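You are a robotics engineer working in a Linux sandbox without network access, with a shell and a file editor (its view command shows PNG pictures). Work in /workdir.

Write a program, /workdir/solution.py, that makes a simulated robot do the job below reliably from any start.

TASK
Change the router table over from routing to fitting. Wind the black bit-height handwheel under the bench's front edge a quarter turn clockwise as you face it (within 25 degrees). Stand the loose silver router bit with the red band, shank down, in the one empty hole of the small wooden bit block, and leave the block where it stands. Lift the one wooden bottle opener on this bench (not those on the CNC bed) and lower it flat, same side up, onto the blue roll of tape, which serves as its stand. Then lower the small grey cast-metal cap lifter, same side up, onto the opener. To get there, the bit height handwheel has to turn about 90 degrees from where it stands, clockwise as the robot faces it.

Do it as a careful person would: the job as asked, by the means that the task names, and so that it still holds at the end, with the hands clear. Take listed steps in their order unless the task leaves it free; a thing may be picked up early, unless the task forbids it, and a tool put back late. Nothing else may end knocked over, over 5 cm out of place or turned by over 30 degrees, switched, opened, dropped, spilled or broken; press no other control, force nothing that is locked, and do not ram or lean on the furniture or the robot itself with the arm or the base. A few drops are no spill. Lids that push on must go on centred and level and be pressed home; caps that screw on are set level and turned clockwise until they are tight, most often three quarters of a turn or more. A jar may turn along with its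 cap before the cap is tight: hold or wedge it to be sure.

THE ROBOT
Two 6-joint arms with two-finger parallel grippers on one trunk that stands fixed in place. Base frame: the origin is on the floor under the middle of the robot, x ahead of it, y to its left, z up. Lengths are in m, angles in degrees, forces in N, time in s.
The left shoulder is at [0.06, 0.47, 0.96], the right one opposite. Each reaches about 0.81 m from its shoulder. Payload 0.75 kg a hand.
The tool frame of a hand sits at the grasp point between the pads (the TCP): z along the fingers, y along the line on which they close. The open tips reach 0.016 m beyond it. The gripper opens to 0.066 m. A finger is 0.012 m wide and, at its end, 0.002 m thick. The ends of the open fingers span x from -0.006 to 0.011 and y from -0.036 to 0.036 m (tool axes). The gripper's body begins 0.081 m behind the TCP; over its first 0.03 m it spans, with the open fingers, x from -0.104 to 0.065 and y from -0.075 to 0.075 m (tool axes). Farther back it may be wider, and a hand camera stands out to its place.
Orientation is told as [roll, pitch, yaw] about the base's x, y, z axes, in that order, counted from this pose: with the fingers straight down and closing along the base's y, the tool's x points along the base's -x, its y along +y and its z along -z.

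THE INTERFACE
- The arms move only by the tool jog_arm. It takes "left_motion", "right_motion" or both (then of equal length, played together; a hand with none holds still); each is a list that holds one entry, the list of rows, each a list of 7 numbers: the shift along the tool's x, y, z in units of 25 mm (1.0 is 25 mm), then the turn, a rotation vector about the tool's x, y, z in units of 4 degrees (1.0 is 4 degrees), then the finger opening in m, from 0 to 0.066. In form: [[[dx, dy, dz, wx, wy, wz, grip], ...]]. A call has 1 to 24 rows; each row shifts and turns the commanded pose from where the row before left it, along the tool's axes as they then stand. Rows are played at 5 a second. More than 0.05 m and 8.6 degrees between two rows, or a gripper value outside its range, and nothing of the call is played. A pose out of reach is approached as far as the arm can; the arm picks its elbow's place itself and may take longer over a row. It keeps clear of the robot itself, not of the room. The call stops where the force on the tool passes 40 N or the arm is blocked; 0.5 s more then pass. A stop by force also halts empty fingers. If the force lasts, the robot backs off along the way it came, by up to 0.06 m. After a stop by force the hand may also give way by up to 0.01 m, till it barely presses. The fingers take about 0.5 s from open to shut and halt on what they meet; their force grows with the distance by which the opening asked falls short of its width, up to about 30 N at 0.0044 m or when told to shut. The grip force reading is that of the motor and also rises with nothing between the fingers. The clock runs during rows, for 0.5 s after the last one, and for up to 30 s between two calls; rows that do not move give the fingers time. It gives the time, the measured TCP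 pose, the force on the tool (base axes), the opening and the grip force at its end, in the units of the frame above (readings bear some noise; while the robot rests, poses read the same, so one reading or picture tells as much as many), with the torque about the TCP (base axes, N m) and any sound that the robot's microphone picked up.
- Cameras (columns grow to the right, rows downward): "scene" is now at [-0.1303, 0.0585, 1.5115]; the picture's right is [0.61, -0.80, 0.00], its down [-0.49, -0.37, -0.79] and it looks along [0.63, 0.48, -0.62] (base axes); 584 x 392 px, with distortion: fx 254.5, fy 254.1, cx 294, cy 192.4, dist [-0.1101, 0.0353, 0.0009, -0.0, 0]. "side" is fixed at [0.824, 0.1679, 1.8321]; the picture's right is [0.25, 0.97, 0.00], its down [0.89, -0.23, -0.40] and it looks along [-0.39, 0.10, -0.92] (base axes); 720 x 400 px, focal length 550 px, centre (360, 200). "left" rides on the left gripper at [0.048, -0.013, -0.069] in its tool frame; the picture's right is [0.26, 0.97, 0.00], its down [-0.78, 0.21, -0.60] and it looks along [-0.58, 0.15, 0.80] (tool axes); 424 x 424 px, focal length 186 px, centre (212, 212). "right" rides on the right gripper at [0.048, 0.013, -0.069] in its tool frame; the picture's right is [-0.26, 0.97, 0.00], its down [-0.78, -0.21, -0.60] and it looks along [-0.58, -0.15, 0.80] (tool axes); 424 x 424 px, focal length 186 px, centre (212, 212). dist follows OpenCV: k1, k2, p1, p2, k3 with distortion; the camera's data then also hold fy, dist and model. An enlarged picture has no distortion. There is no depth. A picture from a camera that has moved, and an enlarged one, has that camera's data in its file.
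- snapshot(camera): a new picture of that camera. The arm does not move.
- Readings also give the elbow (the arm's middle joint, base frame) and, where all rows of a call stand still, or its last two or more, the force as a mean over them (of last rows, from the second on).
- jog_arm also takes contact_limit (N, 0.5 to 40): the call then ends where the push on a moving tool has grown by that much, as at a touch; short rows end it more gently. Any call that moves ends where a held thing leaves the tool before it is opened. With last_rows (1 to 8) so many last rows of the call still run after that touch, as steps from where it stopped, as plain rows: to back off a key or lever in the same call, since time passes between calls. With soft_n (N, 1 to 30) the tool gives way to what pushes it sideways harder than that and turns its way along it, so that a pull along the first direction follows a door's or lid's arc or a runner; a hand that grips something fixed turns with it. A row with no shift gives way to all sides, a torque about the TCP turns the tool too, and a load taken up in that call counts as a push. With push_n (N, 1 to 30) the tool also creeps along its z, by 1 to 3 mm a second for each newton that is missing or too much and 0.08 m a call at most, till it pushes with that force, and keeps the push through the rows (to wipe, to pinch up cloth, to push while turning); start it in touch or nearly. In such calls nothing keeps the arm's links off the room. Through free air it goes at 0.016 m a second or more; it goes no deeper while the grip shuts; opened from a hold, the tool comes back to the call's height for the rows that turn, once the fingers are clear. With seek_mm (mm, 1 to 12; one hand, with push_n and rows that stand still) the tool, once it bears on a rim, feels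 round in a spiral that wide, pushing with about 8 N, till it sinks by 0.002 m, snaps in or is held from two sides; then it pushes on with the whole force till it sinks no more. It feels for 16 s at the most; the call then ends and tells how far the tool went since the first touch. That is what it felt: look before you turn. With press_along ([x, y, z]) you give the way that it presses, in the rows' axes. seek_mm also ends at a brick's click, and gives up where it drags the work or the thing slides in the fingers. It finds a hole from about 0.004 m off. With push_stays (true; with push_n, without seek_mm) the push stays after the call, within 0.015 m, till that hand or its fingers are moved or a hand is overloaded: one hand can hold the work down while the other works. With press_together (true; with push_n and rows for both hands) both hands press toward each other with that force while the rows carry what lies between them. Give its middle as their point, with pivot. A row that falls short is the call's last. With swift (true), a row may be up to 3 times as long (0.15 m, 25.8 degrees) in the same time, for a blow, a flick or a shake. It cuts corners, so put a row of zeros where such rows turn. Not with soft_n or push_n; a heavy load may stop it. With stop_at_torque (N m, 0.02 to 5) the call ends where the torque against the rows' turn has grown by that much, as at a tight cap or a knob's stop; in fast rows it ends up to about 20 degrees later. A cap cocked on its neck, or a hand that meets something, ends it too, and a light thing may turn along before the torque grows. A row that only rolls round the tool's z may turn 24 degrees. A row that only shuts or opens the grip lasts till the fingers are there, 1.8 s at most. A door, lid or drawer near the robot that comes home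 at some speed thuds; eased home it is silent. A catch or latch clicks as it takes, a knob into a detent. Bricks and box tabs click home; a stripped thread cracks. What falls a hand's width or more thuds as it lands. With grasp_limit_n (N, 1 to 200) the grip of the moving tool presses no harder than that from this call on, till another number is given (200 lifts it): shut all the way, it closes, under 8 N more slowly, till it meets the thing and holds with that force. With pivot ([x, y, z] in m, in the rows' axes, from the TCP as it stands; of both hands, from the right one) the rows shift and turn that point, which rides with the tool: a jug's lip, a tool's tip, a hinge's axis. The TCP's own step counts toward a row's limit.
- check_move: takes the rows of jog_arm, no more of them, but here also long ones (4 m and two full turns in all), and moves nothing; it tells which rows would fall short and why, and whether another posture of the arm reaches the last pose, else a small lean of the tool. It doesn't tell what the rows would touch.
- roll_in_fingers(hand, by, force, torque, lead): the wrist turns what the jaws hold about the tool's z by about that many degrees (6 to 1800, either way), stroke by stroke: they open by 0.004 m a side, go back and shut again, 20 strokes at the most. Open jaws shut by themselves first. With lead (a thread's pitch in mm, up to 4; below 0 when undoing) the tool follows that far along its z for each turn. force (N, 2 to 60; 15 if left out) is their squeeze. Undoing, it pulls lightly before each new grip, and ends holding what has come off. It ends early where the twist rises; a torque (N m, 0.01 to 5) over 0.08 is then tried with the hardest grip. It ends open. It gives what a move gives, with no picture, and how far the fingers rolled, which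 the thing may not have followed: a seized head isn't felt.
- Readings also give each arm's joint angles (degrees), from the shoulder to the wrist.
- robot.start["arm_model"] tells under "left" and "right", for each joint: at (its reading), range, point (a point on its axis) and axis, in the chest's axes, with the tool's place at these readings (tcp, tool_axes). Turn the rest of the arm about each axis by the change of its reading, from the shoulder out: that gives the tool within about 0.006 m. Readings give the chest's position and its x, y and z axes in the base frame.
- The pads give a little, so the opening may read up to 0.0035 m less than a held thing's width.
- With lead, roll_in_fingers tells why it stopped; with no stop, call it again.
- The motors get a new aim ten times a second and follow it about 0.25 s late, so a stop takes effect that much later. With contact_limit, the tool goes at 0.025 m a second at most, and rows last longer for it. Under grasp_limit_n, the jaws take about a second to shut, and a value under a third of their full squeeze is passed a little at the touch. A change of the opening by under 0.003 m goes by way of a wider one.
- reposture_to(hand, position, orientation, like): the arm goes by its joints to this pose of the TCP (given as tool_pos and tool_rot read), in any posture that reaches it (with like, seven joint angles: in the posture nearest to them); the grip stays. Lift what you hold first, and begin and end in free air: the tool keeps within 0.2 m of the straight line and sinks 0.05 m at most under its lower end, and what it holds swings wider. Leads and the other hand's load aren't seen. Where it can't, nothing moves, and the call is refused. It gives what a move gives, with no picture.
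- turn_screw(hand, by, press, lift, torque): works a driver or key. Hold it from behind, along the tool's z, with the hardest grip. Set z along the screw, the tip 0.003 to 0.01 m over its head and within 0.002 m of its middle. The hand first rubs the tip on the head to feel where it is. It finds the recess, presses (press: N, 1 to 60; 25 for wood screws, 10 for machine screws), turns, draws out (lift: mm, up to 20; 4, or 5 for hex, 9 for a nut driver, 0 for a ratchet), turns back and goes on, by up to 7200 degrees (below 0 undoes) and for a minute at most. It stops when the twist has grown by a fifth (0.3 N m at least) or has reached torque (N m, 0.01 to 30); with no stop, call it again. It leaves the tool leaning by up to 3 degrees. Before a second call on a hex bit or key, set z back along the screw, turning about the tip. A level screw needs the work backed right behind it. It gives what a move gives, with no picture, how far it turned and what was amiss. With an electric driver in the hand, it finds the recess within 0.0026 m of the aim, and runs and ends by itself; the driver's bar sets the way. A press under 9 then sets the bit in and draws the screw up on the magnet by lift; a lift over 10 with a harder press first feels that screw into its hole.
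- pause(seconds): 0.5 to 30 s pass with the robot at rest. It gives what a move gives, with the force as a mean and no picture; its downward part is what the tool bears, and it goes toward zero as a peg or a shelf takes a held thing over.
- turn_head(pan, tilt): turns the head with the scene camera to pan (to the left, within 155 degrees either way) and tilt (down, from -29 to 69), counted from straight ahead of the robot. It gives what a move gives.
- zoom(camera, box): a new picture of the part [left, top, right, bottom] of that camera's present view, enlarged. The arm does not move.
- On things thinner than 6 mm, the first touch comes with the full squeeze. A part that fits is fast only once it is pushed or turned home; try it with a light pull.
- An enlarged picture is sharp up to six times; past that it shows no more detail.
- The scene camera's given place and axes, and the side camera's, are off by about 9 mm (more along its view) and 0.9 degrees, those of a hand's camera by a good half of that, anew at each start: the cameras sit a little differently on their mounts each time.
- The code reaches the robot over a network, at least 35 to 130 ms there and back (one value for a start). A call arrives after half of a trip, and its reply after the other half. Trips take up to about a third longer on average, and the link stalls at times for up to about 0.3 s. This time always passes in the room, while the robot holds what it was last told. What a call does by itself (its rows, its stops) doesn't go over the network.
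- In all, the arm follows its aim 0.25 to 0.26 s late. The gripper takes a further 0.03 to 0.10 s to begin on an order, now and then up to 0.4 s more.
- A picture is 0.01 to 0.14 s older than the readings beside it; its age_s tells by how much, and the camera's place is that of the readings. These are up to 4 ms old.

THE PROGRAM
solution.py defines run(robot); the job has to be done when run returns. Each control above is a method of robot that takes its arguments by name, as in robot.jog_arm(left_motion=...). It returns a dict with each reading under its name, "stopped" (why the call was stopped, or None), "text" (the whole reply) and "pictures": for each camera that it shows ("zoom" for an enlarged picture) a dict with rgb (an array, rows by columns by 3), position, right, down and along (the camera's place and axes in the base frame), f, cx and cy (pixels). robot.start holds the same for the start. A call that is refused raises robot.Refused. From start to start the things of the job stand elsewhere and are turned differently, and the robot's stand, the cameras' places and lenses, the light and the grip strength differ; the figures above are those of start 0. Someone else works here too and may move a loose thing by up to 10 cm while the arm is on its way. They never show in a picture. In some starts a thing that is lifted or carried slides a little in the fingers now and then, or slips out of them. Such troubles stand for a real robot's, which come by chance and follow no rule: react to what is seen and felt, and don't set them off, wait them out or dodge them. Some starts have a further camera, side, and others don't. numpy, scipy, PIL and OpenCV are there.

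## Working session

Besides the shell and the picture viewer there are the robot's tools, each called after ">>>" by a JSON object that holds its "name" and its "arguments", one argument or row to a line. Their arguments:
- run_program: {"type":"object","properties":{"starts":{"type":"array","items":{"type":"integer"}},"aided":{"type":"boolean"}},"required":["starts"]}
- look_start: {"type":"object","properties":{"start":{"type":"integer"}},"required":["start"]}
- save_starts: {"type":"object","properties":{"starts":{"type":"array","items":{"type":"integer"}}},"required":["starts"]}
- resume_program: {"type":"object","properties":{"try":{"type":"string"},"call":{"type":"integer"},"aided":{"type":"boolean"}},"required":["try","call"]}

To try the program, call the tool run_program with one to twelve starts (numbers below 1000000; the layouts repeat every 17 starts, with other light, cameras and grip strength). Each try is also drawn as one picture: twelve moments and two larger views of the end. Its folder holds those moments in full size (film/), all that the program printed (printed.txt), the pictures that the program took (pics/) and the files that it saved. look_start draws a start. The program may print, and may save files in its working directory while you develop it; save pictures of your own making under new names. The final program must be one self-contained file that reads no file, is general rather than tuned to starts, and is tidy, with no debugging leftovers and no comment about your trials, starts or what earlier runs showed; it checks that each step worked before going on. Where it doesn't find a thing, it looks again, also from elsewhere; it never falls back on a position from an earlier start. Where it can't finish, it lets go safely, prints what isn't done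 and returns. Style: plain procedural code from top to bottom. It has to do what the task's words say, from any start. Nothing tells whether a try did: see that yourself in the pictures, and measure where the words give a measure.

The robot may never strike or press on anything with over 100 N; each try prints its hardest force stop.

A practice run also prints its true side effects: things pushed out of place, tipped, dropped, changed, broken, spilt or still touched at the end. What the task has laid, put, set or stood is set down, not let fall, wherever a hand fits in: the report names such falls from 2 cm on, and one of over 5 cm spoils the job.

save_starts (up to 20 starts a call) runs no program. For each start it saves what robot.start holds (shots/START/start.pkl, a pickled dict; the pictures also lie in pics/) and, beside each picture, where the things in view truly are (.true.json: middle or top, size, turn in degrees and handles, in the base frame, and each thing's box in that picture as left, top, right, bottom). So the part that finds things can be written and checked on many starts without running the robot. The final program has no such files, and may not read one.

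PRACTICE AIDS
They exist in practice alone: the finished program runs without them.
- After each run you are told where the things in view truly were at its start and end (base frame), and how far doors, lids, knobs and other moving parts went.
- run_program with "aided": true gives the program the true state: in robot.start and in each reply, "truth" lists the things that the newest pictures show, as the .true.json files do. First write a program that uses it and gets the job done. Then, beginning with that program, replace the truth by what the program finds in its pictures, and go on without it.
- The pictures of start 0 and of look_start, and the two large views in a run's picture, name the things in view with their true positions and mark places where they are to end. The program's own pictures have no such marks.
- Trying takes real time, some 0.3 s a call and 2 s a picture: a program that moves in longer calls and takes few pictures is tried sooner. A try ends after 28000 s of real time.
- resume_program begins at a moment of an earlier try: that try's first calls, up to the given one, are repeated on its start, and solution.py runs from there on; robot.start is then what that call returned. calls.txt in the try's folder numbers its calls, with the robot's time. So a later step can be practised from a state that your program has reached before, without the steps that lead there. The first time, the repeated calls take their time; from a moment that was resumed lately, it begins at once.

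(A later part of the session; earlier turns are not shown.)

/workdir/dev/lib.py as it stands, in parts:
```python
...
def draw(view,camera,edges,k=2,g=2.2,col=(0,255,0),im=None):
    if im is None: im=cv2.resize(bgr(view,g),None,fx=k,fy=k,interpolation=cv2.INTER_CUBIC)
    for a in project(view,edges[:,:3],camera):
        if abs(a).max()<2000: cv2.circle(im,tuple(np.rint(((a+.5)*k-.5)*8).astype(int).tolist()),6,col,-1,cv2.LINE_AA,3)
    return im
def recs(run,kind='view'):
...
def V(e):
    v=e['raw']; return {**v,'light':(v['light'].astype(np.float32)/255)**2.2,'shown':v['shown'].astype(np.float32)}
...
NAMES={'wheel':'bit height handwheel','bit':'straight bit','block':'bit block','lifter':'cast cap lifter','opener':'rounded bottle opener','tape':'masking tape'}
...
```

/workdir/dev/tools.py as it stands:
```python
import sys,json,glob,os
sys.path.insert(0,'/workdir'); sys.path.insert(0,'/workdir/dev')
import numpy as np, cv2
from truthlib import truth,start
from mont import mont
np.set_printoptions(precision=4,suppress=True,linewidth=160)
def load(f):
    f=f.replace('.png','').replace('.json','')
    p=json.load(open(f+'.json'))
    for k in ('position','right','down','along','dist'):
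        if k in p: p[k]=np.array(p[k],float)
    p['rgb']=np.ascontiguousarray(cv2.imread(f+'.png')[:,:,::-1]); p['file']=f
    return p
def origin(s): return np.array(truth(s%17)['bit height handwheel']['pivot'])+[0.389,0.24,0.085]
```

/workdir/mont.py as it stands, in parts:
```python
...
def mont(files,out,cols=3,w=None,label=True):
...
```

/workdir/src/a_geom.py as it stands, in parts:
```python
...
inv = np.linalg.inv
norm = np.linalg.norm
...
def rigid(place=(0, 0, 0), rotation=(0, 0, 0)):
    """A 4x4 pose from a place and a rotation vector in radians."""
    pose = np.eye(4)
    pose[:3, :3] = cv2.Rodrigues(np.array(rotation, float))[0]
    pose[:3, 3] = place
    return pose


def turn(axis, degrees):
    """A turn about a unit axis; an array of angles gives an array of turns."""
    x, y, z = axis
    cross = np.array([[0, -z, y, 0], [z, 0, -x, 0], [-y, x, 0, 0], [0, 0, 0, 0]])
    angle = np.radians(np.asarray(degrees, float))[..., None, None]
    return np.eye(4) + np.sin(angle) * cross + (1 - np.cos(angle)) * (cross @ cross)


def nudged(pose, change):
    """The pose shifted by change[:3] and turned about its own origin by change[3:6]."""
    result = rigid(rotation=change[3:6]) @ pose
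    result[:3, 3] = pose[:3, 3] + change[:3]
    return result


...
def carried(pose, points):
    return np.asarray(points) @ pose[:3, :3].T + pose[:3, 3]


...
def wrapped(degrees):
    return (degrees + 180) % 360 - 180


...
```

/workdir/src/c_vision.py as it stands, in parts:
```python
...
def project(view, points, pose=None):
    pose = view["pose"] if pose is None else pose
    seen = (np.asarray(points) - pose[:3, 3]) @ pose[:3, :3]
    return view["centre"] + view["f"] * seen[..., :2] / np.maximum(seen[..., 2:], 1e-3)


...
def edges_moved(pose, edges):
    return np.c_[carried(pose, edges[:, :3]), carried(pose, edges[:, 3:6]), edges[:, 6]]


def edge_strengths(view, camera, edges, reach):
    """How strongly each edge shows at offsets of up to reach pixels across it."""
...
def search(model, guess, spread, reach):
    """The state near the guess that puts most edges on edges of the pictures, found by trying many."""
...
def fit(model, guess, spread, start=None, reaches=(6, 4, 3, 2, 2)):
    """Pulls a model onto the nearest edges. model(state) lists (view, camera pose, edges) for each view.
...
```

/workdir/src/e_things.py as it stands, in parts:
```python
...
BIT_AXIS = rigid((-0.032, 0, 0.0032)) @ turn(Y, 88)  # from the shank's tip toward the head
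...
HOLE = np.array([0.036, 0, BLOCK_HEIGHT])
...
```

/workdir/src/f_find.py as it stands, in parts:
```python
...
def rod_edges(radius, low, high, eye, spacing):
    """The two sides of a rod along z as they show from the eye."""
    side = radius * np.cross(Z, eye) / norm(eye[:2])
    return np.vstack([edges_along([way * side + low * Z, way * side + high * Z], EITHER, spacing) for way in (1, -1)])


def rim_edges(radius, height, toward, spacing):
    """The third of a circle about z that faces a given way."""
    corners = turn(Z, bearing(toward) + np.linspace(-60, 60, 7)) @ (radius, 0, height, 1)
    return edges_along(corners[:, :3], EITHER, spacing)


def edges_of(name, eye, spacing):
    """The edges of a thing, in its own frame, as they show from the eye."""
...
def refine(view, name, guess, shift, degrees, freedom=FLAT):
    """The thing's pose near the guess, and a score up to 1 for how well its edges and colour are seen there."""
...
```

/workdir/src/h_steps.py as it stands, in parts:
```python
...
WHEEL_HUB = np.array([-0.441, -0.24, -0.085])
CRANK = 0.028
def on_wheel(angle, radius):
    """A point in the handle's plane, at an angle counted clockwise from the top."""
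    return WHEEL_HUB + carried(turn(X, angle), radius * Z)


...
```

View /workdir/v/a.png

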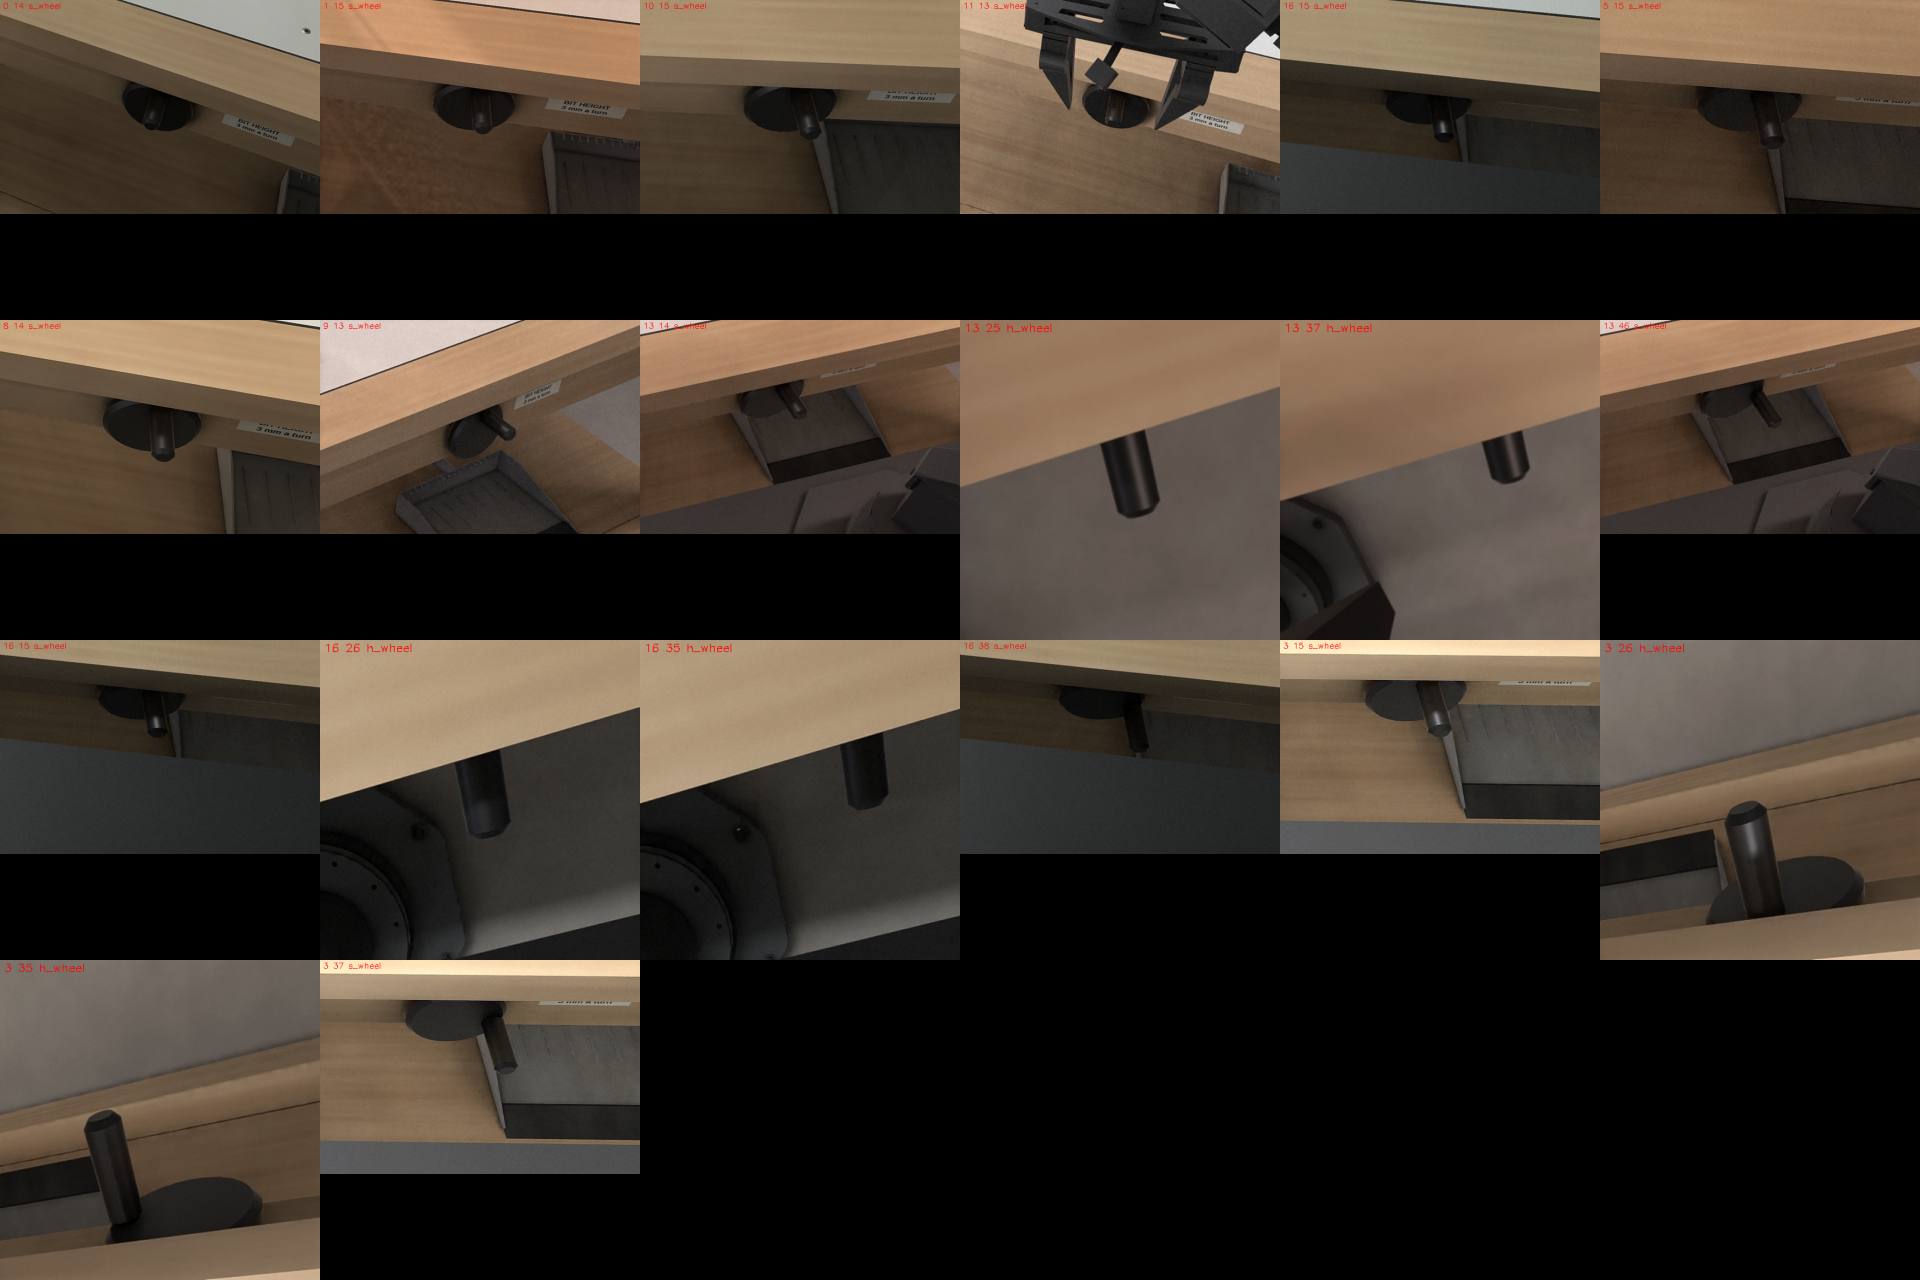

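```bash
cd /workdir && cat > dev/t.py <<'E'
from lib import *
R=[e for e in recs('01[456]*') if e['tag'] in('s_wheel','h_wheel')]
def handle_edges(view,angle):
    handle=rigid(on_wheel(angle,CRANK))@turn(Y,-90)
    eye=carried(inv(handle),view['pose'][:3,3])
    return edges_moved(handle,np.vstack([rod_edges(0.008,-0.016,0.008,eye,0.0015),rim_edges(0.006,0.012,eye*np.sign(0.012-eye[2]),0.001)]))
ims=[]
for e in R:
    v=V(e); b={**v,'light':np.sqrt(v['light'])}
    angles=np.arange(-180,180,2); sc=[]
    for a in angles:
        _,off,st=edge_strengths(b,v['pose'],handle_edges(v,a),3)
        sc.append(np.minimum(np.nan_to_num(st)/0.08,1).__mul__(np.exp(-(off/3)**2)).max(1).mean())
    sc=np.array(sc); a=angles[sc.argmax()]
    print(e['run'],e['tag'],e['truth'][NAMES['wheel']].get('now'),a,sc.max().round(2),sc[abs(wrapped(angles-a))>20].max().round(2),np.median(sc).round(2))
    im=draw(v,v['pose'],handle_edges(v,a),k=2,g=4); p=np.maximum((project(v,WHEEL_HUB)*2).astype(int),250); ims.append(im[p[1]-250:p[1]+250,p[0]-250:p[0]+250])
mont(ims,'v/a.png',7,270)
E
python3 dev/t.py
```

```text
014_start13 s_wheel -0.0 0 0.72 0.43 0.16
014_start13 h_wheel -0.0 -4 0.6 0.35 0.04
014_start6 s_wheel -0.0 -2 0.74 0.47 0.18
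014_start6 h_wheel -0.0 0 0.6 0.43 0.21
015_start0 s_wheel -0.0 -2 0.71 0.44 0.06
015_start1 s_wheel -0.0 -2 0.72 0.45 0.11
015_start10 s_wheel -0.0 -2 0.72 0.64 0.19
015_start11 s_wheel -0.0 -2 0.85 0.52 0.12
015_start16 s_wheel -0.0 -2 0.76 0.66 0.27
015_start5 s_wheel -0.0 -2 0.74 0.5 0.24
015_start8 s_wheel -0.0 -2 0.68 0.44 0.07
015_start9 s_wheel -0.0 -2 0.75 0.51 0.27
016_start13 s_wheel -0.0 -2 0.73 0.45 0.16
016_start13 h_wheel -0.0 170 0.66 0.59 0.06
016_start13 h_wheel 87.6 120 0.33 0.27 0.04
016_start13 s_wheel 87.6 22 0.85 0.71 0.19
016_start16 s_wheel -0.0 -2 0.76 0.61 0.26
016_start16 h_wheel -0.0 -2 0.56 0.54 0.22
016_start16 h_wheel 86.3 74 0.66 0.54 0.22
016_start16 s_wheel 86.3 44 0.93 0.86 0.22
016_start3 s_wheel -0.0 0 0.69 0.45 0.17
016_start3 h_wheel -0.0 0 0.59 0.37 0.15
016_start3 h_wheel 88.1 48 0.98 0.68 0.12
016_start3 s_wheel 88.1 42 0.85 0.72 0.14
```

View /workdir/v/a.png

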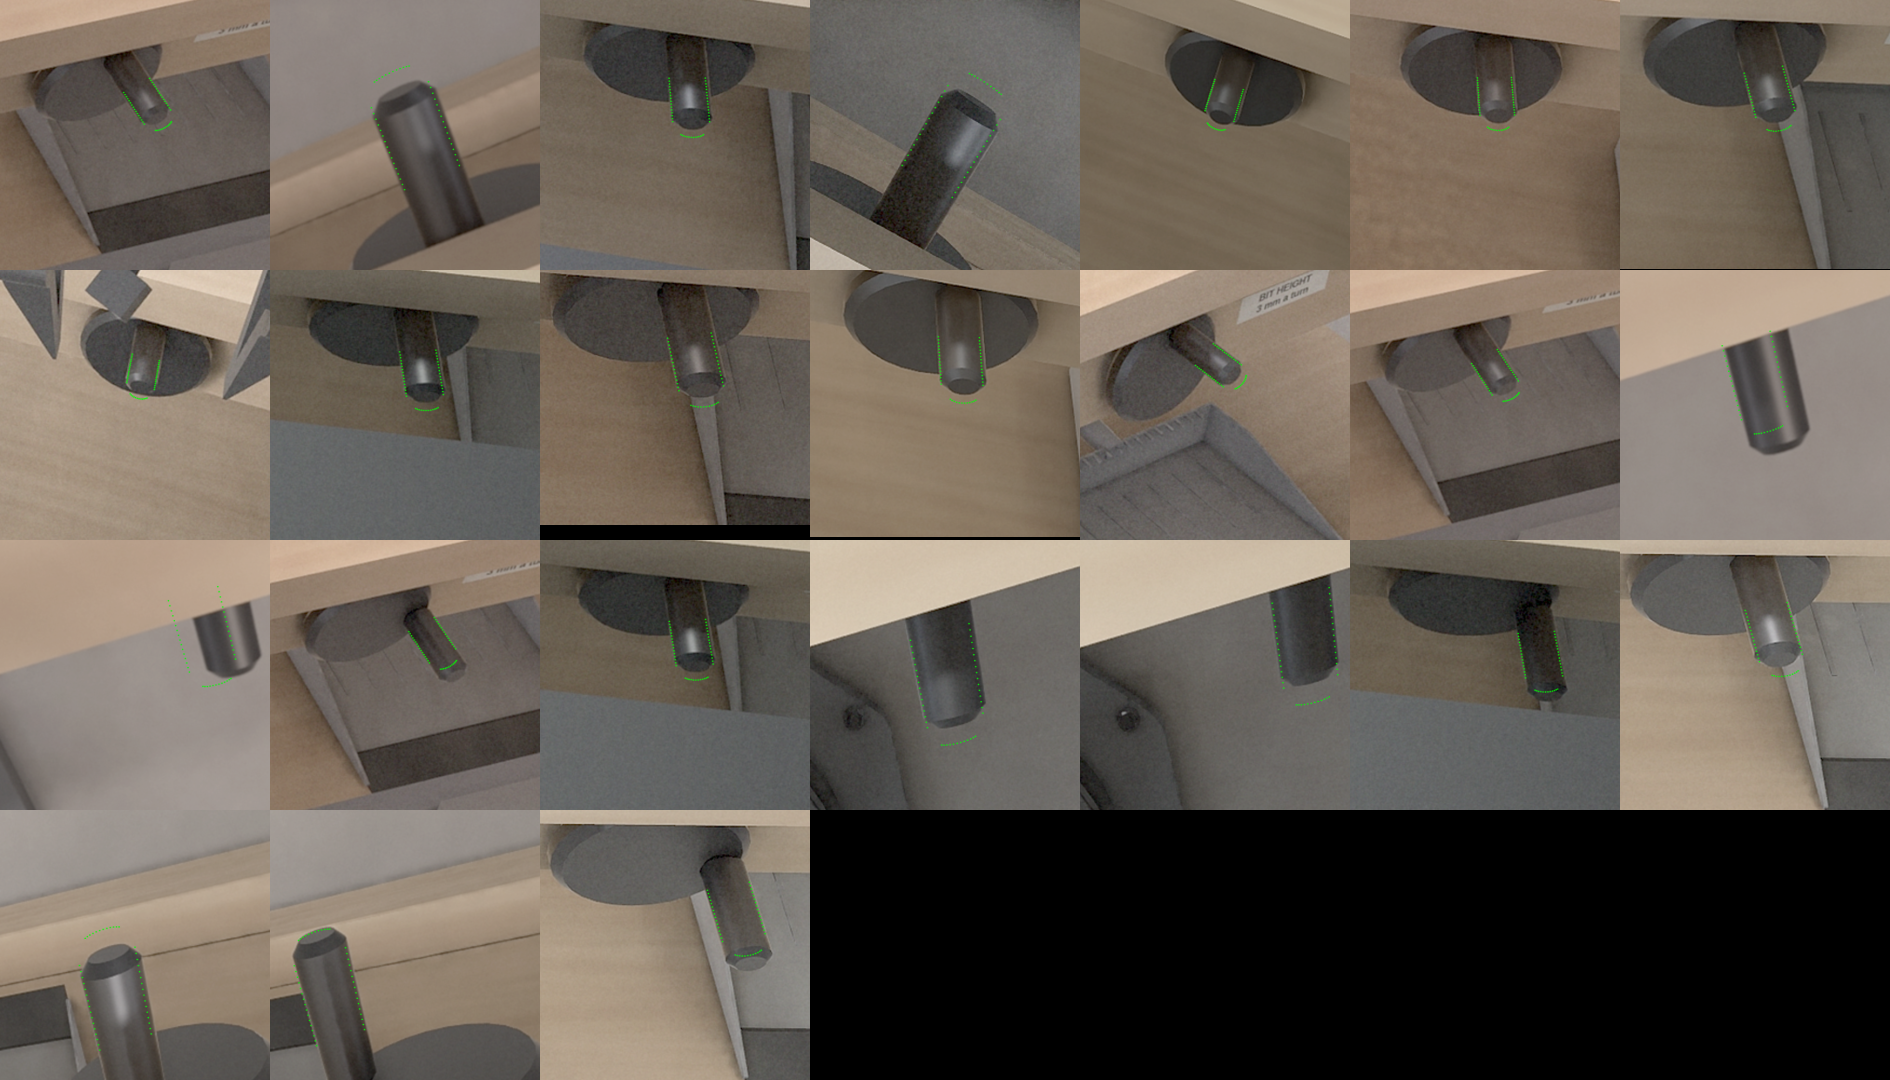

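```bash
cd /workdir && cat > dev/t.py <<'E'
from lib import *
R=[e for e in recs('01[456]*') if e['tag'] in('s_wheel','h_wheel')]
def handle_edges(view,angle,p):
    handle=rigid(on_wheel(angle,CRANK+p[0])+[0,p[1],p[2]])@turn(Y,-90)
    eye=carried(inv(handle),view['pose'][:3,3]); end=0.0075+p[4]
    toward=eye*(1 if view['pose'][0,3]>-0.45 else -1)
    return edges_moved(handle,np.vstack([rod_edges(0.008+p[3],-0.016,0.004,eye,0.0015),rim_edges(0.006+p[5],end,toward,0.0005)]))
Vs=[{**V(e),'light':np.sqrt(V(e)['light'])} for e in R]; A=[e['truth'][NAMES['wheel']]['now'] for e in R]
m=lambda p:[(v,v['pose'],handle_edges(v,a,p)) for v,a in zip(Vs,A)]
p,q,_=fit(m,np.zeros(6),np.diag([.001]*6)); print(p*1e3,q)
S=[]
angles=np.arange(-180,180,2)
for e,v,t in zip(R,Vs,A):
    sc=[]; pix=norm(v['pose'][:3,3]-WHEEL_HUB)/v['f']
    for a in angles:
        _,off,st=edge_strengths(v,v['pose'],handle_edges(v,a,p),6)
        sc.append((np.minimum(np.nan_to_num(st)/0.08,1)*np.exp(-(off*pix/0.0015)**2)).max(1).mean())
    sc=np.array(sc); a=angles[sc.argmax()]; S.append(sc)
    print(e['run'],e['tag'],t,a,sc.max().round(2),sc[abs(wrapped(angles-a))>20].max().round(2),np.median(sc).round(2),end=' ')
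    if len(S)>1 and R[len(S)-2]['run']==e['run'] and A[len(S)-2]==t:
        sc=(S[-1]+S[-2])/2; a=angles[sc.argmax()]; print('  both',a,sc.max().round(2),sc[abs(wrapped(angles-a))>20].max().round(2),end='')
    print()
E
python3 dev/t.py
```

```text
[-0.1134  0.2672 -0.4367  0.4499  0.222  -0.0919] 0.825
014_start13 s_wheel -0.0 0 0.95 0.34 0.15 
014_start13 h_wheel -0.0 -4 1.0 0.29 0.06   both -2 0.88 0.27
014_start6 s_wheel -0.0 0 0.98 0.37 0.18 
014_start6 h_wheel -0.0 0 0.99 0.42 0.23   both 0 0.99 0.37
015_start0 s_wheel -0.0 0 0.99 0.35 0.07 
015_start1 s_wheel -0.0 -2 0.99 0.38 0.11 
015_start10 s_wheel -0.0 0 0.99 0.54 0.18 
015_start11 s_wheel -0.0 -2 0.94 0.64 0.11 
015_start16 s_wheel -0.0 0 1.0 0.7 0.27 
015_start5 s_wheel -0.0 0 0.99 0.46 0.24 
015_start8 s_wheel -0.0 0 1.0 0.33 0.07 
015_start9 s_wheel -0.0 0 1.0 0.5 0.23 
016_start13 s_wheel -0.0 0 0.97 0.35 0.14 
016_start13 h_wheel -0.0 4 1.0 0.5 0.1   both 2 0.89 0.34
016_start13 h_wheel 87.6 100 0.57 0.31 0.04 
016_start13 s_wheel 87.6 88 0.93 0.59 0.16   both 90 0.7 0.39
016_start16 s_wheel -0.0 0 1.0 0.69 0.26 
016_start16 h_wheel -0.0 0 1.0 0.47 0.25   both 0 1.0 0.39
016_start16 h_wheel 86.3 82 1.0 0.44 0.24 
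016_start16 s_wheel 86.3 86 1.0 0.82 0.2   both 86 1.0 0.5
016_start3 s_wheel -0.0 0 0.97 0.4 0.16 
016_start3 h_wheel -0.0 0 1.0 0.36 0.14   both 0 0.98 0.33
016_start3 h_wheel 88.1 88 1.0 0.72 0.13 
016_start3 s_wheel 88.1 88 0.96 0.78 0.14   both 88 0.98 0.73
```

```bash
cd /workdir && cat > dev/t.py <<'E'
from lib import *
R=recs('017*')
for run in sorted({e['run'] for e in R}):
  for h in ('0.019','0.011','0.000'):
    g={e['tag'].split()[0]:e for e in R if e['run']==run and e['tag'].endswith('over '+h)}
    hw,hz,s=V(g['hw']),V(g['h']),V(g['s']); e=g['h']
    B=e['things']['block']; A=e['tool']@e['load']@BIT_AXIS
    def bm(c):
        out=[]
        for v in (hw,hz):
            eye=carried(inv(B),v['pose'][:3,3]); out.append((v,v['pose'],edges_moved(nudged(B,c),edges_of('block',eye,0.002 if v is hw else 0.001))))
        return out
    sp=np.diag([.003]*3+[.02]*3)
    c,q,_=fit(bm,np.zeros(6),sp,search(bm,np.zeros(6),sp,40))
    Bh=nudged(B,c); q2,Bs=refine(s,'block',B,0.002,1)
    hz['pose']=B@inv(Bh)@hz['pose']; s['pose']=B@inv(Bs)@s['pose']; A=B@inv(Bh)@A
    for views,free in (([hz],0),([hz,s],1)):
        def m(c):
            out=[]
            for v in views:
                eye=carried(inv(A),v['pose'][:3,3]); rb=0.00325+c[9]; rs=0.00315+c[8]
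                out.append((v,v['pose'],edges_moved(nudged(A,c),np.vstack([rod_edges(rs,0.001,0.033,eye,0.001),rod_edges(rb,0.0345,0.0385,eye,0.001),rim_edges(rs,0.0007,eye,0.0004)]+[rim_edges(rb,z,eye,0.0004) for z in (0.034+c[6],0.039+c[7])]))))
            return out
        sp=np.diag([.002]*3+[.04,.04,1e-4]+[0.001*free+1e-7]*2+[0.0002*free+1e-7]*2)
        d,q3,_=fit(m,np.zeros(10),sp,search(m,np.zeros(10),sp,40)); T=nudged(A,d)
        print(run,h,'bit %.2f'%q3,(d[:3]*1e3).round(1),np.degrees(d[3:5]).round(1),(d[6:]*1e3).round(2),'tip-hole',((T[:3,3]-carried(B,HOLE))*1e3).round(1),'axis',np.degrees(T[:2,2]).round(1))
E
python3 dev/t.py
```

```text
017_start12 0.019 bit 0.98 [-1.2 -1.9  1.3] [ 0.4 -0.2] [ 0. -0.  0.  0.] tip-hole [-2.9 -3.8  3. ] axis [-0.1  0.1]
017_start12 0.019 bit 0.96 [-0.6 -1.   0.5] [-1.4  1. ] [-0.03 -0.03  0.06  0.08] tip-hole [-2.4 -3.   2.1] axis [1.1 1.9]
017_start12 0.011 bit 0.98 [-1.2 -1.9  1.2] [ 0.3 -0.1] [ 0. -0.  0.  0.] tip-hole [-2.2 -3.   0.9] axis [-0.6 -0.2]
017_start12 0.011 bit 0.91 [-0.6 -1.   0.4] [-1.4  0.9] [0.   0.01 0.06 0.09] tip-hole [-1.6 -2.2  0.1] axis [0.4 1.4]
017_start12 0.000 bit 0.99 [-2.1 -3.6  1.3] [-1.3  0.7] [ 0. -0.  0.  0.] tip-hole [-1.3 -2.1  0.6] axis [0.1 0.4]
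017_start12 0.000 bit 0.94 [-1.5 -2.7  0.5] [-3.   1.8] [0.04 0.05 0.06 0.09] tip-hole [-0.7 -1.2 -0.2] axis [1.2 2.1]
017_start3 0.019 bit 0.94 [-0.3 -1.7  0. ] [ 0.2 -0.5] [ 0. -0.  0. -0.] tip-hole [ 0.8 -2.2  5. ] axis [-1.4  0.1]
017_start3 0.019 bit 0.96 [-0.3 -0.9 -0.6] [-1.5 -0.5] [-0.04 -0.01  0.04  0.03] tip-hole [ 0.8 -1.3  4.4] axis [-1.4  1.8]
017_start3 0.011 bit 0.87 [-0.6 -2.1  0.2] [ 0.6 -0.2] [ 0. -0.  0.  0.] tip-hole [ 0.9 -3.2  0.8] axis [-1.  -0.4]
017_start3 0.011 bit 0.91 [-0.6 -1.  -0.6] [-1.5 -0.2] [-0.03 -0.01  0.04  0.08] tip-hole [ 0.9 -2.1 -0. ] axis [-1.   1.7]
017_start3 0.000 bit 0.80 [-0.3 -5.6  0.8] [-1.3 -0.6] [ 0. -0.  0. -0.] tip-hole [ 1.3 -1.7  0.8] axis [-1.8  0.3]
017_start3 0.000 bit 0.96 [-0.3 -5.4 -0.2] [-5.9 -0.5] [-0.03 -0.01  0.07 -0.01] tip-hole [ 1.4 -1.4 -0.2] axis [-1.7  4.9]
017_start6 0.019 bit 0.98 [-0.5 -1.6 -0.5] [1.  0.7] [ 0. -0.  0. -0.] tip-hole [ 0.  -4.   2.3] axis [ 0.6 -0.5]
017_start6 0.019 bit 0.96 [-0.7 -0.9 -1.1] [-0.9  0.2] [-0.08 -0.08  0.05  0.03] tip-hole [-0.2 -3.2  1.7] axis [0.1 1.4]
017_start6 0.011 bit 0.98 [-0.6 -1.9 -0.6] [0.6 0.8] [ 0. -0.  0. -0.] tip-hole [ 0.3 -3.2  0.5] axis [ 0.5 -0.8]
017_start6 0.011 bit 0.96 [-0.8 -1.2 -1.1] [-1.4  0.3] [-0.1  -0.08  0.05  0.03] tip-hole [ 0.1 -2.4 -0.1] axis [-0.1  1.1]
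017_start6 0.000 bit 0.94 [-0.4 -4.1 -0.6] [-2.   0.5] [ 0. -0.  0. -0.] tip-hole [ 0.8 -3.1  1.2] axis [-2.1  1.3]
017_start6 0.000 bit 0.90 [-0.8 -2.4 -1.8] [-3.1  0.4] [ 0.44  0.53  0.09 -0.12] tip-hole [ 0.4 -1.4 -0. ] axis [-2.2  2.3]
```

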